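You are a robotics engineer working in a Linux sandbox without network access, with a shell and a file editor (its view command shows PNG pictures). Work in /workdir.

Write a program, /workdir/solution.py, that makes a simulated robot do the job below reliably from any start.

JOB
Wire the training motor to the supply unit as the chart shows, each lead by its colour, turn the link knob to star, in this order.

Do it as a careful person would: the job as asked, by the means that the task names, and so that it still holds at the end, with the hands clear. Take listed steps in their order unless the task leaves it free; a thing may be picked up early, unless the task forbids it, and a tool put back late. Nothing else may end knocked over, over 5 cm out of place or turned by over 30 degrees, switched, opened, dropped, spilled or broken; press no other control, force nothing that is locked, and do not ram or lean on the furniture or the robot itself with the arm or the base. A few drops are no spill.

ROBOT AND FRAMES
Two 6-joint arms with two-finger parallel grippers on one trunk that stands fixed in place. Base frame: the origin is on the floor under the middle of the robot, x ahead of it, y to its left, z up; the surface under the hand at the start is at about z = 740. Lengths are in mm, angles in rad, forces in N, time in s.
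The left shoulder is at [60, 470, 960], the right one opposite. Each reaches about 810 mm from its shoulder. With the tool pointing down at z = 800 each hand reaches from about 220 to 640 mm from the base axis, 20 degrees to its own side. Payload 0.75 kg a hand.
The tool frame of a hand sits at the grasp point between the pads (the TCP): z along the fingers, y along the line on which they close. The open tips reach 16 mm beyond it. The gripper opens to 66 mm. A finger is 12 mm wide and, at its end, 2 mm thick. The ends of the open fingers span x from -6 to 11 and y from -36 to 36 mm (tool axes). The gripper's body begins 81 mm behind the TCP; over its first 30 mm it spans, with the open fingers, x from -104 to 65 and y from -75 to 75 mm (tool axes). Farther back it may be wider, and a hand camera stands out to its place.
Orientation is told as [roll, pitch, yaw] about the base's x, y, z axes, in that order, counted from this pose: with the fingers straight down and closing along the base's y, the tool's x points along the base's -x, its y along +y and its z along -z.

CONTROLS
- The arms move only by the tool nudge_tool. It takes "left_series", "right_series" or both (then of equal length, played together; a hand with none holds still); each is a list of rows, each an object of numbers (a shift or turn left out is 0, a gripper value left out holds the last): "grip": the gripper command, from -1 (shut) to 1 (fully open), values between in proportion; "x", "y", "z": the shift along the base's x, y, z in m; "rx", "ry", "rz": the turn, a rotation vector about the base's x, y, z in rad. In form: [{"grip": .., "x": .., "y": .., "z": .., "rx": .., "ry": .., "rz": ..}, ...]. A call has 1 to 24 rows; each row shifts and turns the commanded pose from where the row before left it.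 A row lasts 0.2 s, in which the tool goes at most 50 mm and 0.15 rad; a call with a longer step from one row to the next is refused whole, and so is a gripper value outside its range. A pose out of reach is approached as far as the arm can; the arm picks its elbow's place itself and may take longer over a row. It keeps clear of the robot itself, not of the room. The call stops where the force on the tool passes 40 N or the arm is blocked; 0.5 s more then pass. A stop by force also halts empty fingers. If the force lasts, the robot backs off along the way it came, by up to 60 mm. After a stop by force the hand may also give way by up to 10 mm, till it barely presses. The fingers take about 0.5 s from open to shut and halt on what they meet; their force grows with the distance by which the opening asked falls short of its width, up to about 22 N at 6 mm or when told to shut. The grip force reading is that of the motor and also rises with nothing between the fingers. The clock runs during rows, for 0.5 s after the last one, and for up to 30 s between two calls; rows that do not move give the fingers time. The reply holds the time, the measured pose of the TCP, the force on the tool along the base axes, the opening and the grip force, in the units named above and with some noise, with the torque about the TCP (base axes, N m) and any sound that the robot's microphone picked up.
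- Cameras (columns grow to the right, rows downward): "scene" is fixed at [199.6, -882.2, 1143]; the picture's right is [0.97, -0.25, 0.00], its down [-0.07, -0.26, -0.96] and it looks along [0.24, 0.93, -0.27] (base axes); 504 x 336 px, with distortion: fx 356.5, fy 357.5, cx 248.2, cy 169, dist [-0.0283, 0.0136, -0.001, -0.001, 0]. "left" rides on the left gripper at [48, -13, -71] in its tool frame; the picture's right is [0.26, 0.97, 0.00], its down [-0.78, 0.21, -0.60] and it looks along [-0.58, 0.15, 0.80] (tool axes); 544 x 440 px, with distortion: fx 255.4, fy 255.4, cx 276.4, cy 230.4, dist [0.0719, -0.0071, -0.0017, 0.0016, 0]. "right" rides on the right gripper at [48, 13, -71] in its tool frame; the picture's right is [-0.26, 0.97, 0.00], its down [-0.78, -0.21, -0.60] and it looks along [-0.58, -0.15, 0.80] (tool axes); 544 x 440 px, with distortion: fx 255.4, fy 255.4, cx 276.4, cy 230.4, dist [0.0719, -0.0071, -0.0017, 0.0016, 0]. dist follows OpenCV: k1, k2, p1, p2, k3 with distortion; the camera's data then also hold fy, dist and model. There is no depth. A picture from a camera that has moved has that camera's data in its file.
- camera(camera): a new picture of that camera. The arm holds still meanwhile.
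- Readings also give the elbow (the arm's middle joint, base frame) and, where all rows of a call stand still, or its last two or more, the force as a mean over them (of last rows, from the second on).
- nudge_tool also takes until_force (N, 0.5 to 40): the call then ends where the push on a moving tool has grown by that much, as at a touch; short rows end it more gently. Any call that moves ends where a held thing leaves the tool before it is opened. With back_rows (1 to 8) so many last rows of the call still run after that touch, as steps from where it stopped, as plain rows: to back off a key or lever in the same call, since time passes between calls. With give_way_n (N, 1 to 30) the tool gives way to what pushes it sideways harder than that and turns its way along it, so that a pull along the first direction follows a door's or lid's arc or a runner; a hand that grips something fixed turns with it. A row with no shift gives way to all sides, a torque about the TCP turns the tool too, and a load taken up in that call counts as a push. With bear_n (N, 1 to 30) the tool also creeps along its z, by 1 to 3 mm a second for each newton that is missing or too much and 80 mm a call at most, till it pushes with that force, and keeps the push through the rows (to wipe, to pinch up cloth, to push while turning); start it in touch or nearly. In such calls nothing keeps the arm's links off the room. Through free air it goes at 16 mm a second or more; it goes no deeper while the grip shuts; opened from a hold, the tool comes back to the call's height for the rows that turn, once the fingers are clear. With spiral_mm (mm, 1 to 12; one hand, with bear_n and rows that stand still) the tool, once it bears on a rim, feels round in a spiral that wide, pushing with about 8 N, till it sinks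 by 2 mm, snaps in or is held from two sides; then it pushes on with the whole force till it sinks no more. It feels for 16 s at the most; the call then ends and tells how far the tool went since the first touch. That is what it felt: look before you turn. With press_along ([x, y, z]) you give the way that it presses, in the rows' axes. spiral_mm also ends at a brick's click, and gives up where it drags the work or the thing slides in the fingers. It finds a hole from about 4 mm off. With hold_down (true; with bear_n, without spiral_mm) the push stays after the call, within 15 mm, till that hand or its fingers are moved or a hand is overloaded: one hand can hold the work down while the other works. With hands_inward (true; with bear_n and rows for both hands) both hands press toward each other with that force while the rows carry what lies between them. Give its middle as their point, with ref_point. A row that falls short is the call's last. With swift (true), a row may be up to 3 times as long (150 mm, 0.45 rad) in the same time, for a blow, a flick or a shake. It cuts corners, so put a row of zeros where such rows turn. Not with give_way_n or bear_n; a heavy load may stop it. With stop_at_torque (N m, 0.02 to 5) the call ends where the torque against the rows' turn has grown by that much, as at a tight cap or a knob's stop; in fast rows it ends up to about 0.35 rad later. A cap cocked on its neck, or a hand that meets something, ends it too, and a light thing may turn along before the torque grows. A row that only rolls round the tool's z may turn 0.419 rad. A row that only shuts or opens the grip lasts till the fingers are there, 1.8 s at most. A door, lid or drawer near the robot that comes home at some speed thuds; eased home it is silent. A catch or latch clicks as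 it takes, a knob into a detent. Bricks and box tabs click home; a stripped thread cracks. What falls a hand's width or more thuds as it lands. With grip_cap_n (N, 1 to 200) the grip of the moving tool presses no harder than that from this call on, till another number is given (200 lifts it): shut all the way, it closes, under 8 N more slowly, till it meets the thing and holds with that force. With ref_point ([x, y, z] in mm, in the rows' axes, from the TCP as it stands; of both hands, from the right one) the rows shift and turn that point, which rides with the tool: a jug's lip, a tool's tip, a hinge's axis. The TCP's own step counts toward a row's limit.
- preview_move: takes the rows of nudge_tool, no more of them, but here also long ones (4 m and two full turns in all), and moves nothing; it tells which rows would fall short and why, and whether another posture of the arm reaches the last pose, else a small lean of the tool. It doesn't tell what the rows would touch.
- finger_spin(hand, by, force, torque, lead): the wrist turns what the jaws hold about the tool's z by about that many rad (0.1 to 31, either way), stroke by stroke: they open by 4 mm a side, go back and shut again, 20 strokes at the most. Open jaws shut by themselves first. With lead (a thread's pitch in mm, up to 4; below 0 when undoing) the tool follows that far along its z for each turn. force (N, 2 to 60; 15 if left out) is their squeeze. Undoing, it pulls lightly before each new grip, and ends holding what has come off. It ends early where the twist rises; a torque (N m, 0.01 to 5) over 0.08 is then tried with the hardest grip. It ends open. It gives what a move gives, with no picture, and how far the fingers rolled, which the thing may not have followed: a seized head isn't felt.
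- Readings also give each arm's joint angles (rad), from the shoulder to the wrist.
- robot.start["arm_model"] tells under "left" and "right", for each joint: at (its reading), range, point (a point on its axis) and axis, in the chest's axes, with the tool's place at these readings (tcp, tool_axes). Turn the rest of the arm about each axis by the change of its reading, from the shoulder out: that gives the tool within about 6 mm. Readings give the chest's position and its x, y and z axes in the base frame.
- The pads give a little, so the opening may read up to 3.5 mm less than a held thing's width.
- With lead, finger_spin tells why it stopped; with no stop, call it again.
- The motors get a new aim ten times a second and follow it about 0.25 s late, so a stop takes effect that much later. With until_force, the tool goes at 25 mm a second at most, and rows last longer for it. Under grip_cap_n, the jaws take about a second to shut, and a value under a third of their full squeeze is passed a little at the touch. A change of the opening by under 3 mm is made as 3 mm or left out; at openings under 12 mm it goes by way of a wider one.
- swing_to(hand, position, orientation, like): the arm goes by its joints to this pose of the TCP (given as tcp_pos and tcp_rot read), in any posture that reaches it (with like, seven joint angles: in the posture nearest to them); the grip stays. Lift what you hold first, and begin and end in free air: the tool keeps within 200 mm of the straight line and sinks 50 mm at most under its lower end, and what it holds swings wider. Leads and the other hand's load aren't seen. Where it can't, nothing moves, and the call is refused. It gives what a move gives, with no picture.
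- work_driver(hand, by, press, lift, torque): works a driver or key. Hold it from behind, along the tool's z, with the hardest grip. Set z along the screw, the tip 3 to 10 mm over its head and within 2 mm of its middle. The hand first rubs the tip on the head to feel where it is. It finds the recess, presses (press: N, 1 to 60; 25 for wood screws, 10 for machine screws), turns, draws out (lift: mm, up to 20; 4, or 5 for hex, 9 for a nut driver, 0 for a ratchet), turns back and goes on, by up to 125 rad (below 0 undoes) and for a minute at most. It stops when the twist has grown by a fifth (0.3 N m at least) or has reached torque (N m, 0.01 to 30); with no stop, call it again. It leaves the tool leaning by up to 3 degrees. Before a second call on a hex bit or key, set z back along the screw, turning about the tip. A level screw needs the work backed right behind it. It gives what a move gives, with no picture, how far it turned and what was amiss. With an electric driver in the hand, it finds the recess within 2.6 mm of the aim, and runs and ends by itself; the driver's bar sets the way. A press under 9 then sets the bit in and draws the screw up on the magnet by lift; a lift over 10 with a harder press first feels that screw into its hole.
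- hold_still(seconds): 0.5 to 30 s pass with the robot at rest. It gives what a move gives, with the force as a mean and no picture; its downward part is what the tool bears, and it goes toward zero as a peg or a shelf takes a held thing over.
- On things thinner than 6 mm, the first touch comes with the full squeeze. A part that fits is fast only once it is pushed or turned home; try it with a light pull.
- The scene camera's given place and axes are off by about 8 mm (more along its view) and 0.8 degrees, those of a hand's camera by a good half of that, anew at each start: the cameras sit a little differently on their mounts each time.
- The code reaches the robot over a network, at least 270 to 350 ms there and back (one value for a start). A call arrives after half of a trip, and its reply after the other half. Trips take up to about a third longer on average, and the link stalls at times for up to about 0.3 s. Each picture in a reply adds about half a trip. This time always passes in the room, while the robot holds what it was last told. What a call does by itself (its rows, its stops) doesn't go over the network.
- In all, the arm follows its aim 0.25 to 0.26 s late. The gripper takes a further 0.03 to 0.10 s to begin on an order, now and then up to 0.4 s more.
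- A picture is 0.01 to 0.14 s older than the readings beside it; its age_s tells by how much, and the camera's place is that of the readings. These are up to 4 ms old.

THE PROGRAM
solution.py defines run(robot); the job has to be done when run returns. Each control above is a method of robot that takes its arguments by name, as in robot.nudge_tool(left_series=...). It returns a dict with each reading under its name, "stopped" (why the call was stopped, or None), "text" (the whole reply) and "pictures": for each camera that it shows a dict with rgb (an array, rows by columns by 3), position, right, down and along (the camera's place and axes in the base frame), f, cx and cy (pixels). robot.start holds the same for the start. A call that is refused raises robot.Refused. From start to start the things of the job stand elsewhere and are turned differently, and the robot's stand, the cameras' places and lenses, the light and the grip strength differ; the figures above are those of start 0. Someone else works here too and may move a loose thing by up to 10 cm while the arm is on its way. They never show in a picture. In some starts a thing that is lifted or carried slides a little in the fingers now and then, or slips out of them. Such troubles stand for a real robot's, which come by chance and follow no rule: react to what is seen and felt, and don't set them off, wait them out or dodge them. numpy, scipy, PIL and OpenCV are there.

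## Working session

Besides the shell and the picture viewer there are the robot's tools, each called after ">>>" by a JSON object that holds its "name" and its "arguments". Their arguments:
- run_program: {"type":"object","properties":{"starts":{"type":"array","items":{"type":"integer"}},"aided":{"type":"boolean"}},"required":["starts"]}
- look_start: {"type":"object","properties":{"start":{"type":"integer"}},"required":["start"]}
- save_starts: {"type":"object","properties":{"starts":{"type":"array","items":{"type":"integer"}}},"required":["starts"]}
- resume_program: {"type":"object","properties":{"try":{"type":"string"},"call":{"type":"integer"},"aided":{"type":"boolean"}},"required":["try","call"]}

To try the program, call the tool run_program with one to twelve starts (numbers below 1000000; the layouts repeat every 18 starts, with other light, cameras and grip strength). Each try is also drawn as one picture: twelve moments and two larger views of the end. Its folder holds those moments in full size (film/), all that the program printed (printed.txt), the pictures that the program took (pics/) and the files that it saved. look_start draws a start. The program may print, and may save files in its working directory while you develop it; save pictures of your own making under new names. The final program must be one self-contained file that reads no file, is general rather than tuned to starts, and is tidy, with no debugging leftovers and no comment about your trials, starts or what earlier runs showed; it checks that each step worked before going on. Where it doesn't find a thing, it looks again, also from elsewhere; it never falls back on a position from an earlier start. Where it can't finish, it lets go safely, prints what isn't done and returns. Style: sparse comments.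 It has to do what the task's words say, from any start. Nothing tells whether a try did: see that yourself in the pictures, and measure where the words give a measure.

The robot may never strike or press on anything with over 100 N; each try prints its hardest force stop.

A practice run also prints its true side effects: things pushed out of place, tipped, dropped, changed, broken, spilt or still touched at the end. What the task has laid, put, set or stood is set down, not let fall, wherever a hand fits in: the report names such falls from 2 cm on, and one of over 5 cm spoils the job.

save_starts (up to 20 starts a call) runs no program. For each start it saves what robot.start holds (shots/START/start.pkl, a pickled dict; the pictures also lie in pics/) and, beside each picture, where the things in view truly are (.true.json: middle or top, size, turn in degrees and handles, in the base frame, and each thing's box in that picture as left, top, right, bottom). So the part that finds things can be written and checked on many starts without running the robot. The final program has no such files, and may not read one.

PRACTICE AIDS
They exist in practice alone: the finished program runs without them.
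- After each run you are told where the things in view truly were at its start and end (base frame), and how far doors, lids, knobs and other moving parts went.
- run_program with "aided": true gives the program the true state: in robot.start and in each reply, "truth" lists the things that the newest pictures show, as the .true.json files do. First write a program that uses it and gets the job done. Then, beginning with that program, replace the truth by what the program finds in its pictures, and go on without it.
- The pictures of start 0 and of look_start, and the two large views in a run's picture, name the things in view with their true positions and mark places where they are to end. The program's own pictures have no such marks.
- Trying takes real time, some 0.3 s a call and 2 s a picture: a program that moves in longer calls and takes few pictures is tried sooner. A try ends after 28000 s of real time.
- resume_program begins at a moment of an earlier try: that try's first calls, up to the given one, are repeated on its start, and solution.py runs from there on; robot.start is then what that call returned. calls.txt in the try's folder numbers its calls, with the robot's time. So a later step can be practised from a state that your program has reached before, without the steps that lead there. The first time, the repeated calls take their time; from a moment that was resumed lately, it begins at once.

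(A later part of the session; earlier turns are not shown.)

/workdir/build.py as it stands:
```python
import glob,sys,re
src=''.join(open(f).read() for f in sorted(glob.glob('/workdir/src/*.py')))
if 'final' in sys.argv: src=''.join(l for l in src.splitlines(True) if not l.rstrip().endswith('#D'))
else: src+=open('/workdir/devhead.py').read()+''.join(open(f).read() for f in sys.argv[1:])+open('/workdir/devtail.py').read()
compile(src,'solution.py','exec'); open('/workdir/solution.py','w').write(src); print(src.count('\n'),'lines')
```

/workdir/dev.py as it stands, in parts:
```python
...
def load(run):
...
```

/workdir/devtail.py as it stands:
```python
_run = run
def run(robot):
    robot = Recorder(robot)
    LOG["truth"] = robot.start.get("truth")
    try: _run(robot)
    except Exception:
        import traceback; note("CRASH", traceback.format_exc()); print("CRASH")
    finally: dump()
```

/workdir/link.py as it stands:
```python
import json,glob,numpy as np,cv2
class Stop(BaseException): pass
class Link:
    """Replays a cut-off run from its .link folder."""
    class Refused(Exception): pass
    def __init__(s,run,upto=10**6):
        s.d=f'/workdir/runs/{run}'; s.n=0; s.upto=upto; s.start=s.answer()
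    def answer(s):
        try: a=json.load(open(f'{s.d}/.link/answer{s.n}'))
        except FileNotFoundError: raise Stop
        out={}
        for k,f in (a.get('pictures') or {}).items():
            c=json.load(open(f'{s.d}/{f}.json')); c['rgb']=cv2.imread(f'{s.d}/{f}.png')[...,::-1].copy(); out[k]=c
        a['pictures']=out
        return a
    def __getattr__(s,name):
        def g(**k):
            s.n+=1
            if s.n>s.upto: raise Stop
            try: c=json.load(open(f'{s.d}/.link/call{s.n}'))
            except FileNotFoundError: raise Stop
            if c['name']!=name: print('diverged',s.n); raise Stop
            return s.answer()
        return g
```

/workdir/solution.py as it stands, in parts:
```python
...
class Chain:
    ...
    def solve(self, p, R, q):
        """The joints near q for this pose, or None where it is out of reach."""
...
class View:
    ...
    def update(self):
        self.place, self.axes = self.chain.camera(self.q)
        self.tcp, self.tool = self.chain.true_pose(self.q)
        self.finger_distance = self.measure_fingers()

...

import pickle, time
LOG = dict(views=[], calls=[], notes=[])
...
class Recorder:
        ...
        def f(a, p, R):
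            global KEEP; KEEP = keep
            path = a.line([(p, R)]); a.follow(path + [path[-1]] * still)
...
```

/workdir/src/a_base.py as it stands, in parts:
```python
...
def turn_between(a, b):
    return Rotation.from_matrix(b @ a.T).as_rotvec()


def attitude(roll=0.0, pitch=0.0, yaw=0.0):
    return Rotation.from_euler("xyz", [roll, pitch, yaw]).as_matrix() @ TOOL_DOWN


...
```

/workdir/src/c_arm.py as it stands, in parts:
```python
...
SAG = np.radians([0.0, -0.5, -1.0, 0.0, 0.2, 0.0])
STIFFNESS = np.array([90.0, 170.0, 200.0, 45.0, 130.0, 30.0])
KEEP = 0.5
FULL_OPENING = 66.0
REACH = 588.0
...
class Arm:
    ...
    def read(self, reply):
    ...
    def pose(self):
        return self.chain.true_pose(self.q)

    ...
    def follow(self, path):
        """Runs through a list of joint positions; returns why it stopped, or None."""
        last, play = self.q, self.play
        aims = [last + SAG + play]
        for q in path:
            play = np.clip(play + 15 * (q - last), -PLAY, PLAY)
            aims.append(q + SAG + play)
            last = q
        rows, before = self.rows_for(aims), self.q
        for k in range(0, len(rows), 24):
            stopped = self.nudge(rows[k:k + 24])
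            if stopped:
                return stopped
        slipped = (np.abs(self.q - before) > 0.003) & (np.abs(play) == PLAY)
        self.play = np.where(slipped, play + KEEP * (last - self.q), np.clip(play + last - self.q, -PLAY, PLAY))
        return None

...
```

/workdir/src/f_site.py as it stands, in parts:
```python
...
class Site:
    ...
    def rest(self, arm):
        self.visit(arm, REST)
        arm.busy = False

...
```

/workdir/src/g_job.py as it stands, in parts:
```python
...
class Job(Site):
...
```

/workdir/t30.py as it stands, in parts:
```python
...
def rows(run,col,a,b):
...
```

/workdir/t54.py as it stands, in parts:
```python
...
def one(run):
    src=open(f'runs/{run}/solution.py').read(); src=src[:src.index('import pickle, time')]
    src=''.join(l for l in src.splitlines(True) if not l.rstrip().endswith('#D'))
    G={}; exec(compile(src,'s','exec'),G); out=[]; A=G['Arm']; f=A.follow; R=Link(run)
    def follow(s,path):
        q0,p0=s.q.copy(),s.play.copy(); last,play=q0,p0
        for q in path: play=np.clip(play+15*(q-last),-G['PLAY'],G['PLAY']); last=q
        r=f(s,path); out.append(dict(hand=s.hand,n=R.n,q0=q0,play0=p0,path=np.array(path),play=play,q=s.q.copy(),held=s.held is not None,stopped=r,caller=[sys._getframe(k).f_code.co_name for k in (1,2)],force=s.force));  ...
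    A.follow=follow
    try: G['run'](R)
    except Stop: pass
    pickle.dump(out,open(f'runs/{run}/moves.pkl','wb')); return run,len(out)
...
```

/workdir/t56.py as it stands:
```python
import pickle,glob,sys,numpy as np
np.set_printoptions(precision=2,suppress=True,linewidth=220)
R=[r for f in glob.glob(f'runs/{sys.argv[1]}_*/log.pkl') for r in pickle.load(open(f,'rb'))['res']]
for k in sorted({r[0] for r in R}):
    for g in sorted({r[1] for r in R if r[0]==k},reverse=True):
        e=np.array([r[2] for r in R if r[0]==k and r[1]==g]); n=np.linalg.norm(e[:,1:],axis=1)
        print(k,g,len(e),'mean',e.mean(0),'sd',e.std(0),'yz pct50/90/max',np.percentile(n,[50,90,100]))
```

>>> {"name": "run_program", "arguments": {"starts": [0,3,7,9]}}

```text
start 0: the program ran to its end; ended at 501 s after 253 calls; force stops 0; side effects: none; picture: runs/025_start0/film.png
truly, at the start (base frame, mm): brown lead middle [382.0, -70.0, 743.0]; brown plug middle [404.0, 182.0, 746.0], turned -11.0 degrees; brown plug middle [390.0, -327.0, 746.0], turned 40.0 degrees; black lead middle [463.0, 18.0, 743.0]; black plug middle [465.0, 279.0, 746.0], turned 46.0 degrees; black plug middle [461.0, -245.0, 746.0], turned 55.0 degrees; grey lead middle [294.0, -33.0, 743.0]; grey plug middle [294.0, 230.0, 746.0], turned 50.0 degrees; grey plug middle [294.0, -294.0, 746.0], turned 46.0 degrees; blue lead middle [422.0, 34.0, 743.0]; blue plug middle [414.0, 296.0, 746.0], turned 80.0 degrees; blue plug middle [433.0, -227.0, 746.0], turned 91.0 degrees; green lead middle [404.0, -78.0, 744.0]; green plug middle [441.0, 179.0, 746.0], turned 155.0 degrees; green plug middle [354.0, -334.0, 746.0], turned -29.0 degrees; link knob middle [582.0, -120.0, 830.0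], turned to -45.0 degrees (shut -45.0, open 45.0)
truly, at the end (base frame, mm): brown lead middle [382.0, -70.0, 743.0]; brown plug middle [404.0, 182.0, 746.0], turned -11.0 degrees; brown plug middle [390.0, -327.0, 746.0], turned 40.0 degrees; black lead middle [463.0, 18.0, 743.0]; black plug middle [465.0, 279.0, 746.0], turned 46.0 degrees; black plug middle [461.0, -245.0, 746.0], turned 55.0 degrees; grey lead middle [294.0, -33.0, 743.0]; grey plug middle [294.0, 230.0, 746.0], turned 50.0 degrees; grey plug middle [294.0, -294.0, 746.0], turned 46.0 degrees; blue lead middle [422.0, 34.0, 743.0]; blue plug middle [414.0, 296.0, 746.0], turned 80.0 degrees; blue plug middle [433.0, -227.0, 746.0], turned 91.0 degrees; green lead middle [404.0, -78.0, 744.0]; green plug middle [441.0, 179.0, 746.0], turned 155.0 degrees; green plug middle [354.0, -334.0, 746.0], turned -29.0 degrees; link knob middle [582.0, -120.0, 830.0], turned to -45.0 degrees (shut -45.0, open 45.0)
truly, parts that move: link knob turns from -45 (shut) to 45 (open) degrees: -45 at the start, -45 to -45 on the way, -45 at the end

start 3: the program ran to its end; ended at 488 s after 253 calls; force stops 0; side effects: none; picture: runs/025_start3/film.png
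truly, at the start (base frame, mm): brown lead middle [390.0, -14.0, 743.0]; brown plug middle [391.0, 249.0, 746.0], turned 123.0 degrees; brown plug middle [389.0, -275.0, 746.0], turned -171.0 degrees; black lead middle [471.0, -75.0, 743.0]; black plug middle [467.0, 187.0, 747.0], turned -92.0 degrees; black plug middle [476.0, -337.0, 746.0], turned 72.0 degrees; grey lead middle [375.0, -110.0, 743.0]; grey plug middle [360.0, 152.0, 746.0], turned 63.0 degrees; grey plug middle [392.0, -371.0, 746.0], turned 57.0 degrees; blue lead middle [459.0, 22.0, 743.0]; blue plug middle [488.0, 283.0, 746.0], turned 102.0 degrees; blue plug middle [430.0, -238.0, 746.0], turned 12.0 degrees; green lead middle [334.0, -37.0, 743.0]; green plug middle [342.0, 225.0, 746.0], turned 131.0 degrees; green plug middle [328.0, -299.0, 746.0], turned 110.0 degrees; link knob middle [582.0, -170.0, 830.0], turned to -45.0 degrees (shut -45.0, open 45.0)
truly, at the end (base frame, mm): brown lead middle [390.0, -14.0, 743.0]; brown plug middle [391.0, 249.0, 746.0], turned 123.0 degrees; brown plug middle [389.0, -275.0, 746.0], turned -171.0 degrees; black lead middle [471.0, -75.0, 743.0]; black plug middle [467.0, 187.0, 747.0], turned -92.0 degrees; black plug middle [476.0, -337.0, 746.0], turned 72.0 degrees; grey lead middle [375.0, -110.0, 743.0]; grey plug middle [360.0, 152.0, 746.0], turned 63.0 degrees; grey plug middle [392.0, -371.0, 746.0], turned 57.0 degrees; blue lead middle [459.0, 22.0, 743.0]; blue plug middle [488.0, 283.0, 746.0], turned 102.0 degrees; blue plug middle [430.0, -238.0, 746.0], turned 12.0 degrees; green lead middle [334.0, -37.0, 743.0]; green plug middle [342.0, 225.0, 746.0], turned 131.0 degrees; green plug middle [328.0, -299.0, 746.0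], turned 110.0 degrees; link knob middle [582.0, -170.0, 830.0], turned to -45.0 degrees (shut -45.0, open 45.0)
truly, parts that move: link knob turns from -45 (shut) to 45 (open) degrees: -45 at the start, -45 to -45 on the way, -45 at the end

start 7: the program ran to its end; ended at 495 s after 253 calls; force stops 0; side effects: none; picture: runs/025_start7/film.png
truly, at the start (base frame, mm): brown lead middle [497.0, -114.0, 743.0]; brown plug middle [501.0, 148.0, 746.0], turned 126.0 degrees; brown plug middle [493.0, -376.0, 746.0], turned 129.0 degrees; black lead middle [455.0, -31.0, 743.0]; black plug middle [468.0, 229.0, 746.0], turned 12.0 degrees; black plug middle [408.0, -287.0, 746.0], turned 6.0 degrees; grey lead middle [304.0, -36.0, 743.0]; grey plug middle [296.0, 227.0, 746.0], turned 62.0 degrees; grey plug middle [300.0, -298.0, 746.0], turned 61.0 degrees; blue lead middle [415.0, 63.0, 743.0]; blue plug middle [452.0, 321.0, 746.0], turned 47.0 degrees; blue plug middle [374.0, -195.0, 746.0], turned 8.0 degrees; green lead middle [337.0, 68.0, 743.0]; green plug middle [316.0, 328.0, 746.0], turned 124.0 degrees; green plug middle [359.0, -194.0, 746.0], turned 30.0 degrees; link knob middle [582.0, -120.0, 830.0], turned to -45.0 degrees (shut -45.0, open 45.0)
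truly, at the end (base frame, mm): brown lead middle [497.0, -114.0, 743.0]; brown plug middle [501.0, 148.0, 746.0], turned 126.0 degrees; brown plug middle [493.0, -376.0, 746.0], turned 129.0 degrees; black lead middle [455.0, -31.0, 743.0]; black plug middle [468.0, 229.0, 746.0], turned 12.0 degrees; black plug middle [408.0, -287.0, 746.0], turned 6.0 degrees; grey lead middle [304.0, -36.0, 743.0]; grey plug middle [296.0, 227.0, 746.0], turned 62.0 degrees; grey plug middle [300.0, -298.0, 746.0], turned 61.0 degrees; blue lead middle [415.0, 63.0, 743.0]; blue plug middle [452.0, 321.0, 746.0], turned 47.0 degrees; blue plug middle [374.0, -195.0, 746.0], turned 8.0 degrees; green lead middle [337.0, 68.0, 743.0]; green plug middle [316.0, 328.0, 746.0], turned 124.0 degrees; green plug middle [359.0, -194.0, 746.0], turned 30.0 degrees; relay middle [360.0, -535.0, 758.0], turned -78.0 degrees
truly, parts that move: link knob turns from -45 (shut) to 45 (open) degrees: -45 at the start, -45 to -45 on the way, -45 at the end

start 9: the program ran to its end; ended at 500 s after 253 calls; force stops 0; side effects: none; picture: runs/025_start9/film.png
truly, at the start (base frame, mm): brown lead middle [412.0, -193.0, 743.0]; brown plug middle [441.0, 68.0, 746.0], turned 123.0 degrees; brown plug middle [383.0, -453.0, 746.0], turned 123.0 degrees; black lead middle [466.0, -106.0, 743.0]; black plug middle [456.0, 156.0, 746.0], turned 49.0 degrees; black plug middle [475.0, -368.0, 746.0], turned 58.0 degrees; grey lead middle [314.0, -53.0, 743.0]; grey plug middle [315.0, 209.0, 746.0], turned 33.0 degrees; grey plug middle [312.0, -314.0, 746.0], turned 30.0 degrees; blue lead middle [391.0, -87.0, 743.0]; blue plug middle [408.0, 175.0, 746.0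], turned 83.0 degrees; blue plug middle [375.0, -348.0, 746.0], turned 58.0 degrees; green lead middle [338.0, -141.0, 743.0]; green plug middle [361.0, 120.0, 746.0], turned 119.0 degrees; green plug middle [311.0, -401.0, 746.0], turned 106.0 degrees; link knob middle [582.0, -220.0, 830.0], turned to -45.0 degrees (shut -45.0, open 45.0)
truly, at the end (base frame, mm): brown lead middle [412.0, -193.0, 743.0]; brown plug middle [441.0, 68.0, 746.0], turned 123.0 degrees; brown plug middle [383.0, -453.0, 746.0], turned 123.0 degrees; black lead middle [466.0, -106.0, 743.0]; black plug middle [456.0, 156.0, 746.0], turned 49.0 degrees; black plug middle [475.0, -368.0, 746.0], turned 58.0 degrees; grey lead middle [314.0, -53.0, 743.0]; grey plug middle [315.0, 209.0, 746.0], turned 33.0 degrees; grey plug middle [312.0, -314.0, 746.0], turned 30.0 degrees; blue lead middle [391.0, -87.0, 743.0]; blue plug middle [408.0, 175.0, 746.0], turned 83.0 degrees; blue plug middle [375.0, -348.0, 746.0], turned 58.0 degrees; green lead middle [338.0, -141.0, 743.0]; green plug middle [361.0, 120.0, 746.0], turned 119.0 degrees; green plug middle [311.0, -401.0, 746.0], turned 106.0 degrees; link knob middle [582.0, -220.0, 830.0], turned to -45.0 degrees (shut -45.0, open 45.0)
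truly, parts that move: link knob turns from -45 (shut) to 45 (open) degrees: -45 at the start, -45 to -45 on the way, -45 at the end
```

```bash
cd /workdir && python t56.py 025
```

```text
k0s2 12 40 mean [-0.48 -0.   -0.69] sd [0.67 0.97 0.93] yz pct50/90/max [1.14 2.43 3.16]
k0s2 6 40 mean [0.27 0.16 0.23] sd [0.63 0.63 0.89] yz pct50/90/max [0.67 1.76 3.26]
k0s2 2 40 mean [-0.04 -0.06  0.32] sd [0.73 0.63 0.77] yz pct50/90/max [0.67 1.45 3.29]
k0s2 -1.5 40 mean [ 0.05  0.06 -0.34] sd [0.87 0.86 0.9 ] yz pct50/90/max [0.91 2.05 3.3 ]
k5s0 12 40 mean [-0.45  0.07 -0.64] sd [0.59 0.59 0.95] yz pct50/90/max [0.83 1.8  3.1 ]
k5s0 6 40 mean [-0.09  0.1  -0.02] sd [0.53 0.53 0.64] yz pct50/90/max [0.61 1.24 2.09]
k5s0 2 40 mean [ 0.16 -0.07  0.2 ] sd [0.75 0.73 0.66] yz pct50/90/max [0.69 1.82 2.13]
k5s0 -1.5 40 mean [-0.02  0.17 -0.08] sd [0.81 0.69 0.66] yz pct50/90/max [0.67 1.33 3.17]
k5s2 12 40 mean [-0.26  0.07 -0.59] sd [0.61 0.54 1.05] yz pct50/90/max [1.02 2.09 3.04]
k5s2 6 40 mean [ 0.41 -0.08  0.05] sd [0.68 0.79 0.73] yz pct50/90/max [0.82 1.48 2.71]
k5s2 2 40 mean [-0.07  0.03  0.15] sd [0.75 0.56 0.8 ] yz pct50/90/max [0.75 1.5  2.62]
k5s2 -1.5 40 mean [ 0.13 -0.22  0.09] sd [0.85 0.84 0.83] yz pct50/90/max [0.86 1.87 2.99]
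k5s5 12 40 mean [-0.22 -0.1  -0.24] sd [0.58 0.66 1.11] yz pct50/90/max [0.88 2.3  2.69]
k5s5 6 40 mean [ 0.21  0.1  -0.04] sd [0.67 0.63 0.74] yz pct50/90/max [0.87 1.55 1.77]
k5s5 2 40 mean [ 0.14 -0.2   0.24] sd [0.77 0.75 0.66] yz pct50/90/max [0.64 1.85 2.46]
k5s5 -1.5 40 mean [ 0.08  0.08 -0.1 ] sd [0.88 0.57 0.69] yz pct50/90/max [0.84 1.38 2.06]
k8s2 12 40 mean [-0.21 -0.01 -0.55] sd [0.56 0.68 1.07] yz pct50/90/max [0.77 2.22 5.21]
k8s2 6 40 mean [0.09 0.15 0.07] sd [0.73 0.64 1.33] yz pct50/90/max [0.92 2.05 6.04]
k8s2 2 40 mean [ 0.14 -0.03  0.07] sd [0.81 0.69 0.93] yz pct50/90/max [0.76 1.85 2.93]
k8s2 -1.5 40 mean [ 0.44 -0.12  0.31] sd [0.75 0.81 0.99] yz pct50/90/max [0.75 1.88 4.1 ]
```

```bash
cd /workdir && python - <<'EOF'
s=open('src/c_arm.py').read()
s=s.replace("play + KEEP * (last - self.q)","play + (last - self.q) / 2").replace("KEEP = 0.5\n","")
open('src/c_arm.py','w').write(s)
EOF
cat > rp.py <<'EOF'
import sys,pickle,glob,numpy as np,traceback,cv2
from link import Link, Stop
np.set_printoptions(precision=2,suppress=True,linewidth=220)
def replay(run,upto,hook=None):
    src=open(f'runs/{run}/solution.py').read(); src=src[:src.index('import pickle, time')]
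    G=dict(__name__='x'); exec(compile(src,f'runs/{run}/solution.py','exec'),G); R=Link(run,upto); V=[]; J=[]
    def note(*a):
        if a[0]=='TROUBLE': print(R.n,''.join(traceback.format_exc().splitlines(True)[-14:]))
    def keep(tag,v,**k): v.tag=tag; v.call=R.n; V.append(v)
    G.update(note=note,keep=keep,state=lambda j,*a:J.append(j),truth=lambda *a:'',pose_truth=lambda *a:'',LOG=dict(cands=[],calls=[]))
    if hook: hook(G)
    try: G['run'](R)
    except Stop: pass
    return G,V,J[-1]
EOF
python - <<'EOF'
exec(open('/workdir/rp.py').read())
def hook(G):
    A=G['Arm']; f=A.joints_for
    def g(s,p,R,near):
        try: return f(s,p,R,near)
        except G['Trouble']:
            if sys._getframe(1).f_code.co_name!='posture': print('fail',p,near,s.chain.solve(p,R,near),s.chain.limits.T,s.q)
            raise
    A.joints_for=g
G,V,job=replay('023_start4',113,hook)
EOF
awk -F'[][]' '$2>=143 && $2<=156 || $2>=305' runs/023_start5/log.txt | cut -c1-200; grep -n "grey" runs/023_start5/log.txt | cut -c1-160
```

```text
fail [225.08 129.86 845.5 ] [ 1.18  0.13  2.39  0.11 -0.01  2.34] [ 1.1   0.1   2.45 -0.66 -0.06  3.15] [[-3.05 -1.82  0.03 -3.05 -1.83 -3.05]
 [ 3.05  1.22  3.11  3.05  2.2   3.05]] [ 0.93  0.86  1.06 -0.2   0.9   0.96]
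112     view = self.look_down(arm, plug.place, *((0.0, 290.0, -0.15) if lost else (heading(plug.axes),)))
  File "runs/023_start4/solution.py", line 1116, in look_down
    self.travel(arm, p, R)
    ~~~~~~~~~~~^^^^^^^^^^^
  File "runs/023_start4/solution.py", line 1084, in travel
    across = arm.sweep((rise or [arm.q])[-1], arm.posture(*tops[1])) if height else []
             ~~~~~~~~~^^^^^^^^^^^^^^^^^^^^^^^^^^^^^^^^^^^^^^^^^^^^^^
  File "runs/023_start4/solution.py", line 488, in sweep
    path.append(self.joints_for(p, R, q) if self.stretch(p, R) < REACH + 10 else q)
                ~~~~~~~~~~~~~~~^^^^^^^^^
  File "<stdin>", line 5, in g
  File "runs/023_start4/solution.py", line 412, in joints_for
    raise Trouble(f"the {self.hand} arm cannot reach {np.round(p)}")
x.Trouble: the left arm cannot reach [225. 130. 846.]

[145] view 37 above grey
[145] grasp left 0.38 (True, array([-4. ,  0. , -2.8]), array([15.,  0.]), 26)
[148] view 38 near grey
[148] near [239.6  234.77 744.86] 5.18 [0.86 1.87] 0.82 0.96 T[233 241 746] e[ 6.5  1.8 -1. ]
[152]   down [-2.71  0.12 10.78] [1.7 0.4 2.6]
[152] TROUBLE the fingers do not get down beside the grey plug
[152] TASK brown supply left 15.0 [351.45 201.37 747.28]
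[155] view 39 above brown
[155] grasp left 0.38 (True, array([-4. ,  0. , -2.8]), array([15.,  0.]), 26)
[305] TASK grey motor right 15.0 [ 245.1  -274.61  745.49]
[308] view 63 above grey
[308] grasp right 0.38 (True, array([-4. ,  0. , -2.8]), array([15.,  0.]), 26)
[311] view 64 near grey
[311] near [ 243.82 -274.36  746.24] 6.41 [-0.02 -0.04] 0.94 0.93 T[ 242 -283  746] e[1.9 0.6 0.2]
[315]   down [-1.21  0.45  8.43] [-0.4 -0.5  0.2]
[315] TROUBLE the fingers do not get down beside the grey plug
[315] TASK blue motor right 15.0 [ 344.03 -198.6   747.84]
[318] view 65 above blue
[318] grasp right 1.86 (True, array([-4. ,  0. , -2.8]), array([15., -8.]), 18)
24:[49] units ['supply', 'motor'] {'brown': {'supply': 0, 'motor': 2}, 'black': {'supply': 1, 'motor': 1}, 'grey': {'supply': 2, 'motor': 3}, 'blue': {'supply':
33:[62] loose brown[ 288 -298]1.67 brown[351 201]1.65 black[ 346 -297]1.65 black[406 205]1.33 grey[ 245 -274]1.64 grey[239 232]1.59 blue[436 369]1.66 blue[ 445 
100:[142] TASK grey supply left 15.0 [239.82 232.97 746.17]
101:[145] view 37 above grey
103:[148] view 38 near grey
106:[152] TROUBLE the fingers do not get down beside the grey plug
142:[204] loose brown[ 298 -163]1.65 black[ 355 -217]1.56 grey[ 245 -274]1.63 grey[239 233]1.59 blue[ 444 -182]1.66 green[ 335 -149]1.67
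222:[305] TASK grey motor right 15.0 [ 245.1  -274.61  745.49]
223:[308] view 63 above grey
225:[311] view 64 near grey
228:[315] TROUBLE the fingers do not get down beside the grey plug
```

```bash
cd /workdir && python - <<'EOF'
import json
for n in (146,147,149,150,151,152,153,310,312,313,314,315):
    a=json.load(open(f'runs/023_start5/.link/answer{n}')); c=json.load(open(f'runs/023_start5/.link/call{n}'))
    h='left' if n<200 else 'right'; rows=c['input'].get(h+'_series',[])
    import numpy as np
    print(n,c['name'],np.round([1000*sum(r.get(k,0) for r in rows) for k in 'xyz'],1),a.get(h+'_tcp_pos'),a.get(h+'_tcp_rot'),a.get(h+'_joint angles'),a.get(h+'_elbow'),a.get(h+'_contact_force'),[l for l in a['text'].splitlines() if not l.startswith(('left_','right_','chest','time'))])
EOF
```

```text
146 nudge_tool [0 0 0] [226.3, 233.8, 883.2] [-0.007, -0.031, 1.568] [0.974, -0.024, 0.0, 2.232, -0.028, 0.955, 2.557] [89.0, 427.1, 1261.1] [-1.6, 3.6, 0.9] ["left joints allow a turn about the tool's z of: [5.585, -0.349]"]
147 nudge_tool [  12.9   -2.1 -113.7] [239.1, 231.7, 775.8] [0.004, -0.291, 1.583] [1.023, 0.407, 0.0, 2.121, -0.188, 0.878, 2.745] [150.0, 322.1, 1212.0] [0.2, -0.9, 2.9] ["left joints allow a turn about the tool's z of: [2.618, -0.175]"]
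149 nudge_tool [-1.   1.7 -6.3] [238.8, 232.8, 771.2] [-0.003, -0.3, 1.575] [1.028, 0.419, 0.0, 2.124, -0.204, 0.866, 2.754] [151.1, 319.0, 1209.9] [0.5, -1.4, 2.6] ["left joints allow a turn about the tool's z of: [2.094, 0.0]"]
150 nudge_tool [-0.8  2.2 -7.5] [238.4, 233.1, 770.8] [-0.003, -0.302, 1.574] [1.03, 0.421, 0.0, 2.124, -0.204, 0.866, 2.756] [151.1, 318.2, 1210.0] [0.8, -0.8, 2.4] ["left hand out of reach, approached as far as the arm can: row 1 (row 1: the arm would meet the robot's body; short by 5.0 mm and 0.017 rad)", "left joints allow a turn about the tool's z of: [2.094, 0.0]"]
151 nudge_tool [  1.5   4.5 -10.9] [238.3, 233.2, 770.7] [-0.003, -0.302, 1.574] [1.03, 0.421, 0.0, 2.124, -0.204, 0.866, 2.756] [151.1, 318.2, 1210.0] [0.4, 0.8, 2.9] ["left hand out of reach, approached as far as the arm can: row 1 (row 1: the arm would meet the robot's body; short by 6.0 mm and 0.0 rad)", "left joints allow a turn about the tool's z of: [2.094, 0.0]"]
152 nudge_tool [ -0.3   3.  -10.8] [238.3, 233.4, 770.6] [-0.003, -0.302, 1.574] [1.03, 0.421, 0.0, 2.124, -0.204, 0.866, 2.756] [151.1, 318.0, 1208.8] [1.7, 0.4, 2.6] ["left hand out of reach, approached as far as the arm can: row 1 (row 1: the arm would meet the robot's body; short by 6.0 mm and 0.0 rad)", "left joints allow a turn about the tool's z of: [2.094, 0.0]"]
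153 nudge_tool [100.4 -29.7 114.7] [333.3, 206.4, 881.6] [0.01, -0.028, 1.424] [0.775, 0.237, 0.0, 1.881, -0.019, 1.047, 2.21] [152.0, 379.9, 1237.1] [-4.7, 4.4, 1.2] ["left joints allow a turn about the tool's z of: [5.236, -0.873]"]
310 nudge_tool [  13.2   10.2 -113. ] [245.8, -263.7, 771.7] [0.007, -0.307, -1.485] [0.979, 0.372, 0.0, 2.22, -0.274, 0.806, 2.677] [152.1, -334.0, 1218.0] [1.9, 0.2, 3.4] ["right joints allow a turn about the tool's z of: [0.0, -2.269]"]
312 nudge_tool [2.9 0.9 5.7] [245.8, -263.1, 773.4] [0.012, -0.278, -1.48] [0.972, 0.353, 0.0, 2.238, -0.264, 0.777, 2.66] [150.1, -337.9, 1221.2] [2.0, 4.9, -3.8] ["right joints allow a turn about the tool's z of: [0.349, -5.585]"]
313 nudge_tool [ -2.9  -7.7 -15.7] [246.4, -263.9, 771.2] [0.016, -0.278, -1.476] [0.97, 0.356, 0.0, 2.243, -0.272, 0.766, 2.662] [151.0, -338.0, 1220.1] [0.9, 0.8, 3.0] ["right hand out of reach, approached as far as the arm can: row 1 (row 1: the arm would meet the robot's body; short by 6.0 mm and 0.017 rad)", "right joints allow a turn about the tool's z of: [0.0, -2.269]"]
314 nudge_tool [ -1.6  -3.7 -10.7] [245.5, -266.0, 769.8] [0.012, -0.281, -1.476] [0.969, 0.36, 0.0, 2.246, -0.274, 0.764, 2.663] [150.9, -336.9, 1219.9] [-0.6, -1.0, 1.7] ["right hand out of reach, approached as far as the arm can: row 1 (row 1: the arm would meet the robot's body; short by 6.0 mm and 0.0 rad)", "right joints allow a turn about the tool's z of: [0.0, -2.269]"]
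315 nudge_tool [-0.8 -1.7 -9.2] [245.4, -266.6, 769.1] [0.01, -0.283, -1.478] [0.969, 0.361, 0.0, 2.248, -0.274, 0.763, 2.665] [152.3, -337.0, 1220.1] [-0.4, -0.5, 0.2] ["right hand out of reach, approached as far as the arm can: row 1 (row 1: the arm would meet the robot's body; short by 5.0 mm and 0.0 rad)", "right joints allow a turn about the tool's z of: [0.0, -2.269]"]
```

```bash
cd /workdir && cat > exp_u.py <<'EOF'

def run(robot):
    job = Job(robot)
    for arm in job.arms: job.rest(arm)
    arm = job.arms[0]; import re
    def prev(poses):
        p0, R0 = arm.chain.pose(arm.q + SAG + arm.play); rows = []
        for p, R in poses:
            rows.append(dict(zip(("x", "y", "z", "rx", "ry", "rz"), map(float, np.r_[(np.array(p) - p0) / 1000, turn_between(R0, R)])))); p0, R0 = np.array(p), R
        return robot.preview_move(left_series=rows)
    for yaw in (90, 0, -90, 150):
        R = attitude(0, -0.26, np.radians(yaw))
        if yaw == 150: R = attitude(0, -0.26, np.radians(-150))
        for y in (0, 80, 160, 240, 320, 400, 480):
            for z in (756, 800, 880):
                o = prev([((340, y, 900), attitude(0, -0.26, np.radians(yaw / 2 * (1 if yaw != 150 else -1)))), ((340, y, z), R)] + [((x, y, z), R) for x in range(300, 89, -10)])
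                note(yaw, y, z, o["text"][:330].replace("\n", " | "))
EOF
python build.py exp_u.py
```

```text
1868 lines
```

>>> {"name": "run_program", "arguments": {"starts": [5], "aided": true}}

```text
start 5: the program ran to its end; ended at 38 s after 86 calls; force stops 0; side effects: none; picture: runs/026_start5/film.png
truly, at the start (base frame, mm): brown lead middle [308.0, -47.0, 743.0]; brown plug middle [346.0, 211.0, 746.0], turned -156.0 degrees; brown plug middle [284.0, -307.0, 746.0], turned -153.0 degrees; black lead middle [372.0, -45.0, 743.0]; black plug middle [401.0, 215.0, 746.0], turned 69.0 degrees; black plug middle [342.0, -306.0, 746.0], turned 24.0 degrees; grey lead middle [237.0, -21.0, 743.0]; grey plug middle [233.0, 241.0, 746.0], turned 51.0 degrees; grey plug middle [242.0, -283.0, 746.0], turned 47.0 degrees; blue lead middle [435.0, 117.0, 743.0]; blue plug middle [429.0, 379.0, 746.0], turned 88.0 degrees; blue plug middle [441.0, -145.0, 746.0], turned 64.0 degrees; green lead middle [391.0, 98.0, 745.0]; green plug middle [382.0, 354.0, 746.0], turned 1.0 degrees; green plug middle [335.0, -143.0, 747.0], turned -126.0 degrees; link knob middle [532.0, -70.0, 830.0], turned to -45.0 degrees (shut -45.0, open 45.0)
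truly, at the end (base frame, mm): brown lead middle [308.0, -47.0, 743.0]; brown plug middle [346.0, 211.0, 746.0], turned -156.0 degrees; brown plug middle [284.0, -307.0, 746.0], turned -153.0 degrees; black lead middle [372.0, -45.0, 743.0]; black plug middle [401.0, 215.0, 746.0], turned 69.0 degrees; black plug middle [342.0, -306.0, 746.0], turned 24.0 degrees; grey lead middle [237.0, -21.0, 743.0]; grey plug middle [233.0, 241.0, 746.0], turned 51.0 degrees; grey plug middle [242.0, -283.0, 746.0], turned 47.0 degrees; blue lead middle [435.0, 117.0, 743.0]; blue plug middle [429.0, 379.0, 746.0], turned 88.0 degrees; blue plug middle [441.0, -145.0, 746.0], turned 64.0 degrees; green lead middle [391.0, 98.0, 745.0]; green plug middle [382.0, 354.0, 746.0], turned 1.0 degrees; green plug middle [335.0, -143.0, 747.0], turned -126.0 degrees; link knob middle [532.0, -70.0, 830.0], turned to -45.0 degrees (shut -45.0, open 45.0)
truly, parts that move: link knob turns from -45 (shut) to 45 (open) degrees: -45 at the start, -45 to -45 on the way, -45 at the end
```

```bash
cd /workdir && head -3 runs/026_start5/log.txt; cut -c1-190 runs/026_start5/log.txt | sed 's/left hand out of reach, approached as far as the arm can//' | head -90
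```

```text
[3] 90 0 756 left hand would fall short: row 8, 9, 10, 11, 12, 13, 14, 15, 16, 17, 18, 19, 20, 21, 22, 23, 24 (row 8: the arm would meet the robot's body; short by 4.0 mm and 0.0 rad; no clear posture reaches the last pose from here)
[4] 90 0 800 left hand would fall short: row 10, 11, 12, 13, 14, 15, 16, 17, 18, 19, 20, 21, 22, 23, 24 (row 10: the arm would meet the robot's body; short by 7.0 mm and 0.0 rad; no clear posture reaches the last pose from here)
[5] 90 0 880 left hand would fall short: row 24 (row 24: joint 6 at its end (1 is at the shoulder); short by 9.0 mm and 0.017 rad; no clear posture reaches the last pose from here; it does with the tool turned by [0.0, -0.262, -0.07] rad about the base axes)
[3] 90 0 756 left hand would fall short: row 8, 9, 10, 11, 12, 13, 14, 15, 16, 17, 18, 19, 20, 21, 22, 23, 24 (row 8: the arm would meet the robot's body; short by 4.0 mm and 0.0 rad; no cle
[4] 90 0 800 left hand would fall short: row 10, 11, 12, 13, 14, 15, 16, 17, 18, 19, 20, 21, 22, 23, 24 (row 10: the arm would meet the robot's body; short by 7.0 mm and 0.0 rad; no clear po
[5] 90 0 880 left hand would fall short: row 24 (row 24: joint 6 at its end (1 is at the shoulder); short by 9.0 mm and 0.017 rad; no clear posture reaches the last pose from here; it does w
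[6] 90 80 756 left hand would fall short: row 8, 9, 10, 11, 12, 13, 14, 15, 16, 17, 18, 19, 20, 21, 22, 23, 24 (row 8: the arm would meet the robot's body; short by 5.0 mm and 0.0 rad; no cl
[7] 90 80 800 left hand would fall short: row 10, 11, 12, 13, 14, 15, 16, 17, 18, 19, 20, 21, 22, 23, 24 (row 10: the arm would meet the robot's body; short by 8.0 mm and 0.0 rad; no clear p
[8] 90 80 880 every row is in reach
[9] 90 160 756 left hand would fall short: row 8, 9, 10, 11, 12, 13, 14, 15, 16, 17, 18, 19, 20, 21, 22, 23, 24 (row 8: the arm would meet the robot's body; short by 5.0 mm and 0.0 rad; no c
[10] 90 160 800 left hand would fall short: row 10, 11, 12, 13, 14, 15, 16, 17, 18, 19, 20, 21, 22, 23, 24 (row 10: the arm would meet the robot's body; short by 7.0 mm and 0.0 rad; no clear
[11] 90 160 880 every row is in reach
[12] 90 240 756 left hand would fall short: row 8, 9, 10, 11, 12, 13, 14, 15, 16, 17, 18, 19, 20, 21, 22, 23, 24 (row 8: the arm would meet the robot's body; short by 5.0 mm and 0.0 rad; no 
[13] 90 240 800 left hand would fall short: row 10, 11, 12, 13, 14, 15, 16, 17, 18, 19, 20, 21, 22, 23, 24 (row 10: the arm would meet the robot's body; short by 7.0 mm and 0.0 rad; no clear
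[14] 90 240 880 every row is in reach
[15] 90 320 756 left hand would fall short: row 8, 9, 10, 11, 12, 13, 14, 15, 16, 17, 18, 19, 20, 21, 22, 23, 24 (row 8: the arm would meet the robot's body; short by 5.0 mm and 0.0 rad; no 
[16] 90 320 800 left hand would fall short: row 10, 11, 12, 13, 14, 15, 16, 17, 18, 19, 20, 21, 22, 23, 24 (row 10: the arm would meet the robot's body; short by 7.0 mm and 0.0 rad; no clear
[17] 90 320 880 every row is in reach
[18] 90 400 756 left hand would fall short: row 8, 9, 10, 11, 12, 13, 14, 15, 16, 17, 18, 19, 20, 21, 22, 23, 24 (row 8: the arm would meet the robot's body; short by 5.0 mm and 0.0 rad; no 
[19] 90 400 800 left hand would fall short: row 10, 11, 12, 13, 14, 15, 16, 17, 18, 19, 20, 21, 22, 23, 24 (row 10: the arm would meet the robot's body; short by 7.0 mm and 0.0 rad; no clear
[20] 90 400 880 left hand would fall short: row 14, 15, 16, 17, 18, 19, 20, 21, 22, 23, 24 (row 14: the arm would meet the robot's body; short by 9.0 mm and 0.0 rad; no clear posture reaches
[21] 90 480 756 left hand would fall short: row 8, 9, 10, 11, 12, 13, 14, 15, 16, 17, 18, 19, 20, 21, 22, 23, 24 (row 8: the arm would meet the robot's body; short by 5.0 mm and 0.0 rad; no 
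[22] 90 480 800 left hand would fall short: row 9, 10, 11, 12, 13, 14, 15, 16, 17, 18, 19, 20, 21, 22, 23, 24 (row 9: the arm would meet the robot's body; short by 6.0 mm and 0.0 rad; no cle
[23] 90 480 880 left hand would fall short: row 13, 14, 15, 16, 17, 18, 19, 20, 21, 22, 23, 24 (row 13: the arm would meet the robot's body; short by 12.0 mm and 0.0 rad; no clear posture re
[24] 0 0 756 left hand would fall short: row 7, 8, 9, 10, 11, 12, 13, 14, 15, 16, 17, 18, 19, 20, 21, 22, 23, 24 (row 7: the arm would meet the robot's body; short by 4.0 mm and 0.0 rad; no 
[25] 0 0 800 left hand would fall short: row 12, 13, 14, 15, 16, 17, 18, 19, 20, 21, 22, 23, 24 (row 12: the arm would meet the robot's body; short by 6.0 mm and 0.0 rad; no clear posture re
[26] 0 0 880 every row is in reach
[27] 0 80 756 left hand would fall short: row 8, 9, 10, 11, 12, 13, 14, 15, 16, 17, 18, 19, 20, 21, 22, 23, 24 (row 8: the arm would meet the robot's body; short by 13.0 mm and 0.0 rad; no c
[28] 0 80 800 left hand would fall short: row 12, 13, 14, 15, 16, 17, 18, 19, 20, 21, 22, 23, 24 (row 12: the arm would meet the robot's body; short by 6.0 mm and 0.0 rad; no clear posture r
[29] 0 80 880 every row is in reach
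[30] 0 160 756 left hand would fall short: row 8, 9, 10, 11, 12, 13, 14, 15, 16, 17, 18, 19, 20, 21, 22, 23, 24 (row 8: the arm would meet the robot's body; short by 13.0 mm and 0.0 rad; no 
[31] 0 160 800 left hand would fall short: row 12, 13, 14, 15, 16, 17, 18, 19, 20, 21, 22, 23, 24 (row 12: the arm would meet the robot's body; short by 8.0 mm and 0.0 rad; no clear posture 
[32] 0 160 880 every row is in reach
[33] 0 240 756 left hand would fall short: row 8, 9, 10, 11, 12, 13, 14, 15, 16, 17, 18, 19, 20, 21, 22, 23, 24 (row 8: the arm would meet the robot's body; short by 11.0 mm and 0.0 rad; no 
[34] 0 240 800 left hand would fall short: row 12, 13, 14, 15, 16, 17, 18, 19, 20, 21, 22, 23, 24 (row 12: the arm would meet the robot's body; short by 7.0 mm and 0.0 rad; no clear posture 
[35] 0 240 880 every row is in reach
[36] 0 320 756 left hand would fall short: row 8, 9, 10, 11, 12, 13, 14, 15, 16, 17, 18, 19, 20, 21, 22, 23, 24 (row 8: the arm would meet the robot's body; short by 12.0 mm and 0.0 rad; no 
[37] 0 320 800 left hand would fall short: row 12, 13, 14, 15, 16, 17, 18, 19, 20, 21, 22, 23, 24 (row 12: the arm would meet the robot's body; short by 7.0 mm and 0.0 rad; no clear posture 
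[38] 0 320 880 every row is in reach
[39] 0 400 756 left hand would fall short: row 8, 9, 10, 11, 12, 13, 14, 15, 16, 17, 18, 19, 20, 21, 22, 23, 24 (row 8: the arm would meet the robot's body; short by 12.0 mm and 0.0 rad; no 
[40] 0 400 800 left hand would fall short: row 11, 12, 13, 14, 15, 16, 17, 18, 19, 20, 21, 22, 23, 24 (row 11: the arm would meet the robot's body; short by 7.0 mm and 0.0 rad; no clear post
[41] 0 400 880 left hand would fall short: row 16, 17, 18, 19, 20, 21, 22, 23, 24 (row 16: the arm would meet the robot's body; short by 12.0 mm and 0.0 rad; no clear posture reaches the las
[42] 0 480 756 left hand would fall short: row 3, 8, 9, 10, 11, 12, 13, 14, 15, 16, 17, 18, 19, 20, 21, 22, 23, 24 (row 3: the arm can't take that pose from this posture; short by 11.0 mm an
[43] 0 480 800 left hand would fall short: row 9, 10, 11, 12, 13, 14, 15, 16, 17, 18, 19, 20, 21, 22, 23, 24 (row 9: the arm would meet the robot's body; short by 10.0 mm and 0.0 rad; no cle
[44] 0 480 880 left hand would fall short: row 13, 14, 15, 16, 17, 18, 19, 20, 21, 22, 23, 24 (row 13: the arm would meet the robot's body; short by 7.0 mm and 0.0 rad; no clear posture reac
[45] -90 0 756 left hand would fall short: row 8, 9, 10, 11, 12, 13, 14, 15, 16, 17, 18, 19, 20, 21, 22, 23, 24 (row 8: the arm would meet the robot's body; short by 4.0 mm and 0.0 rad; no c
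[46] -90 0 800 left hand would fall short: row 10, 11, 12, 13, 14, 15, 16, 17, 18, 19, 20, 21, 22, 23, 24 (row 10: the arm would meet the robot's body; short by 9.0 mm and 0.0 rad; no clear 
[47] -90 0 880 every row is in reach
[48] -90 80 756 left hand would fall short: row 8, 9, 10, 11, 12, 13, 14, 15, 16, 17, 18, 19, 20, 21, 22, 23, 24 (row 8: the arm would meet the robot's body; short by 5.0 mm and 0.0 rad; no 
[49] -90 80 800 left hand would fall short: row 10, 11, 12, 13, 14, 15, 16, 17, 18, 19, 20, 21, 22, 23, 24 (row 10: the arm would meet the robot's body; short by 8.0 mm and 0.0 rad; no clear
[50] -90 80 880 every row is in reach
[51] -90 160 756 left hand would fall short: row 8, 9, 10, 11, 12, 13, 14, 15, 16, 17, 18, 19, 20, 21, 22, 23, 24 (row 8: the arm would meet the robot's body; short by 5.0 mm and 0.0 rad; no
[52] -90 160 800 left hand would fall short: row 10, 11, 12, 13, 14, 15, 16, 17, 18, 19, 20, 21, 22, 23, 24 (row 10: the arm would meet the robot's body; short by 7.0 mm and 0.0 rad; no clea
[53] -90 160 880 every row is in reach
[54] -90 240 756 left hand would fall short: row 8, 9, 10, 11, 12, 13, 14, 15, 16, 17, 18, 19, 20, 21, 22, 23, 24 (row 8: the arm would meet the robot's body; short by 5.0 mm and 0.0 rad; no
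[55] -90 240 800 left hand would fall short: row 10, 11, 12, 13, 14, 15, 16, 17, 18, 19, 20, 21, 22, 23, 24 (row 10: the arm would meet the robot's body; short by 8.0 mm and 0.0 rad; no clea
[56] -90 240 880 every row is in reach
[57] -90 320 756 left hand would fall short: row 8, 9, 10, 11, 12, 13, 14, 15, 16, 17, 18, 19, 20, 21, 22, 23, 24 (row 8: the arm would meet the robot's body; short by 5.0 mm and 0.0 rad; no
[58] -90 320 800 left hand would fall short: row 10, 11, 12, 13, 14, 15, 16, 17, 18, 19, 20, 21, 22, 23, 24 (row 10: the arm would meet the robot's body; short by 8.0 mm and 0.0 rad; no clea
[59] -90 320 880 every row is in reach
[60] -90 400 756 left hand would fall short: row 8, 9, 10, 11, 12, 13, 14, 15, 16, 17, 18, 19, 20, 21, 22, 23, 24 (row 8: the arm would meet the robot's body; short by 5.0 mm and 0.0 rad; no
[61] -90 400 800 left hand would fall short: row 9, 10, 11, 12, 13, 14, 15, 16, 17, 18, 19, 20, 21, 22, 23, 24 (row 9: the arm would meet the robot's body; short by 4.0 mm and 0.0 rad; no cl
[62] -90 400 880 left hand would fall short: row 13, 14, 15, 16, 17, 18, 19, 20, 21, 22, 23, 24 (row 13: the arm would meet the robot's body; short by 8.0 mm and 0.0 rad; no clear posture re
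[63] -90 480 756 left hand would fall short: row 8, 9, 10, 11, 12, 13, 14, 15, 16, 17, 18, 19, 20, 21, 22, 23, 24 (row 8: the arm would meet the robot's body; short by 5.0 mm and 0.0 rad; no
[64] -90 480 800 left hand would fall short: row 9, 10, 11, 12, 13, 14, 15, 16, 17, 18, 19, 20, 21, 22, 23, 24 (row 9: the arm would meet the robot's body; short by 7.0 mm and 0.0 rad; no cl
[65] -90 480 880 left hand would fall short: row 12, 13, 14, 15, 16, 17, 18, 19, 20, 21, 22, 23, 24 (row 12: the arm would meet the robot's body; short by 5.0 mm and 0.0 rad; no clear postur
[66] 150 0 756 left hand would fall short: row 12, 13, 14, 15, 16, 17, 18, 19, 20, 21, 22, 23, 24 (row 12: the arm would meet the robot's body; short by 10.0 mm and 0.0 rad; no clear posture
[67] 150 0 800 left hand would fall short: row 12, 13, 14, 15, 16, 17, 18, 19, 20, 21, 22, 23, 24 (row 12: the arm would meet the robot's body; short by 8.0 mm and 0.0 rad; no clear posture 
[68] 150 0 880 every row is in reach
[69] 150 80 756 left hand would fall short: row 12, 13, 14, 15, 16, 17, 18, 19, 20, 21, 22, 23, 24 (row 12: the arm would meet the robot's body; short by 11.0 mm and 0.0 rad; no clear postur
[70] 150 80 800 left hand would fall short: row 12, 13, 14, 15, 16, 17, 18, 19, 20, 21, 22, 23, 24 (row 12: the arm would meet the robot's body; short by 7.0 mm and 0.0 rad; no clear posture
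[71] 150 80 880 every row is in reach
[72] 150 160 756 left hand would fall short: row 12, 13, 14, 15, 16, 17, 18, 19, 20, 21, 22, 23, 24 (row 12: the arm would meet the robot's body; short by 11.0 mm and 0.0 rad; no clear postu
[73] 150 160 800 left hand would fall short: row 12, 13, 14, 15, 16, 17, 18, 19, 20, 21, 22, 23, 24 (row 12: the arm would meet the robot's body; short by 7.0 mm and 0.0 rad; no clear postur
[74] 150 160 880 every row is in reach
[75] 150 240 756 left hand would fall short: row 12, 13, 14, 15, 16, 17, 18, 19, 20, 21, 22, 23, 24 (row 12: the arm would meet the robot's body; short by 11.0 mm and 0.0 rad; no clear postu
[76] 150 240 800 left hand would fall short: row 12, 13, 14, 15, 16, 17, 18, 19, 20, 21, 22, 23, 24 (row 12: the arm would meet the robot's body; short by 7.0 mm and 0.0 rad; no clear postur
[77] 150 240 880 every row is in reach
[78] 150 320 756 left hand would fall short: row 12, 13, 14, 15, 16, 17, 18, 19, 20, 21, 22, 23, 24 (row 12: the arm would meet the robot's body; short by 11.0 mm and 0.0 rad; no clear postu
[79] 150 320 800 left hand would fall short: row 12, 13, 14, 15, 16, 17, 18, 19, 20, 21, 22, 23, 24 (row 12: the arm would meet the robot's body; short by 7.0 mm and 0.0 rad; no clear postur
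[80] 150 320 880 every row is in reach
[81] 150 400 756 left hand would fall short: row 12, 13, 14, 15, 16, 17, 18, 19, 20, 21, 22, 23, 24 (row 12: the arm would meet the robot's body; short by 11.0 mm and 0.0 rad; no clear postu
[82] 150 400 800 left hand would fall short: row 12, 13, 14, 15, 16, 17, 18, 19, 20, 21, 22, 23, 24 (row 12: the arm would meet the robot's body; short by 7.0 mm and 0.0 rad; no clear postur
[83] 150 400 880 left hand would fall short: row 14, 15, 16, 17, 18, 19, 20, 21, 22, 23, 24 (row 14: the arm would meet the robot's body; short by 4.0 mm and 0.0 rad; no clear posture reache
[84] 150 480 756 left hand would fall short: row 10, 11, 12, 13, 14, 15, 16, 17, 18, 19, 20, 21, 22, 23, 24 (row 10: the arm would meet the robot's body; short by 12.0 mm and 0.0 rad; no cle
[85] 150 480 800 left hand would fall short: row 12, 13, 14, 15, 16, 17, 18, 19, 20, 21, 22, 23, 24 (row 12: the arm would meet the robot's body; short by 7.0 mm and 0.0 rad; no clear postur
[86] 150 480 880 left hand would fall short: row 14, 15, 16, 17, 18, 19, 20, 21, 22, 23, 24 (row 14: the arm would meet the robot's body; short by 6.0 mm and 0.0 rad; no clear posture reache
```

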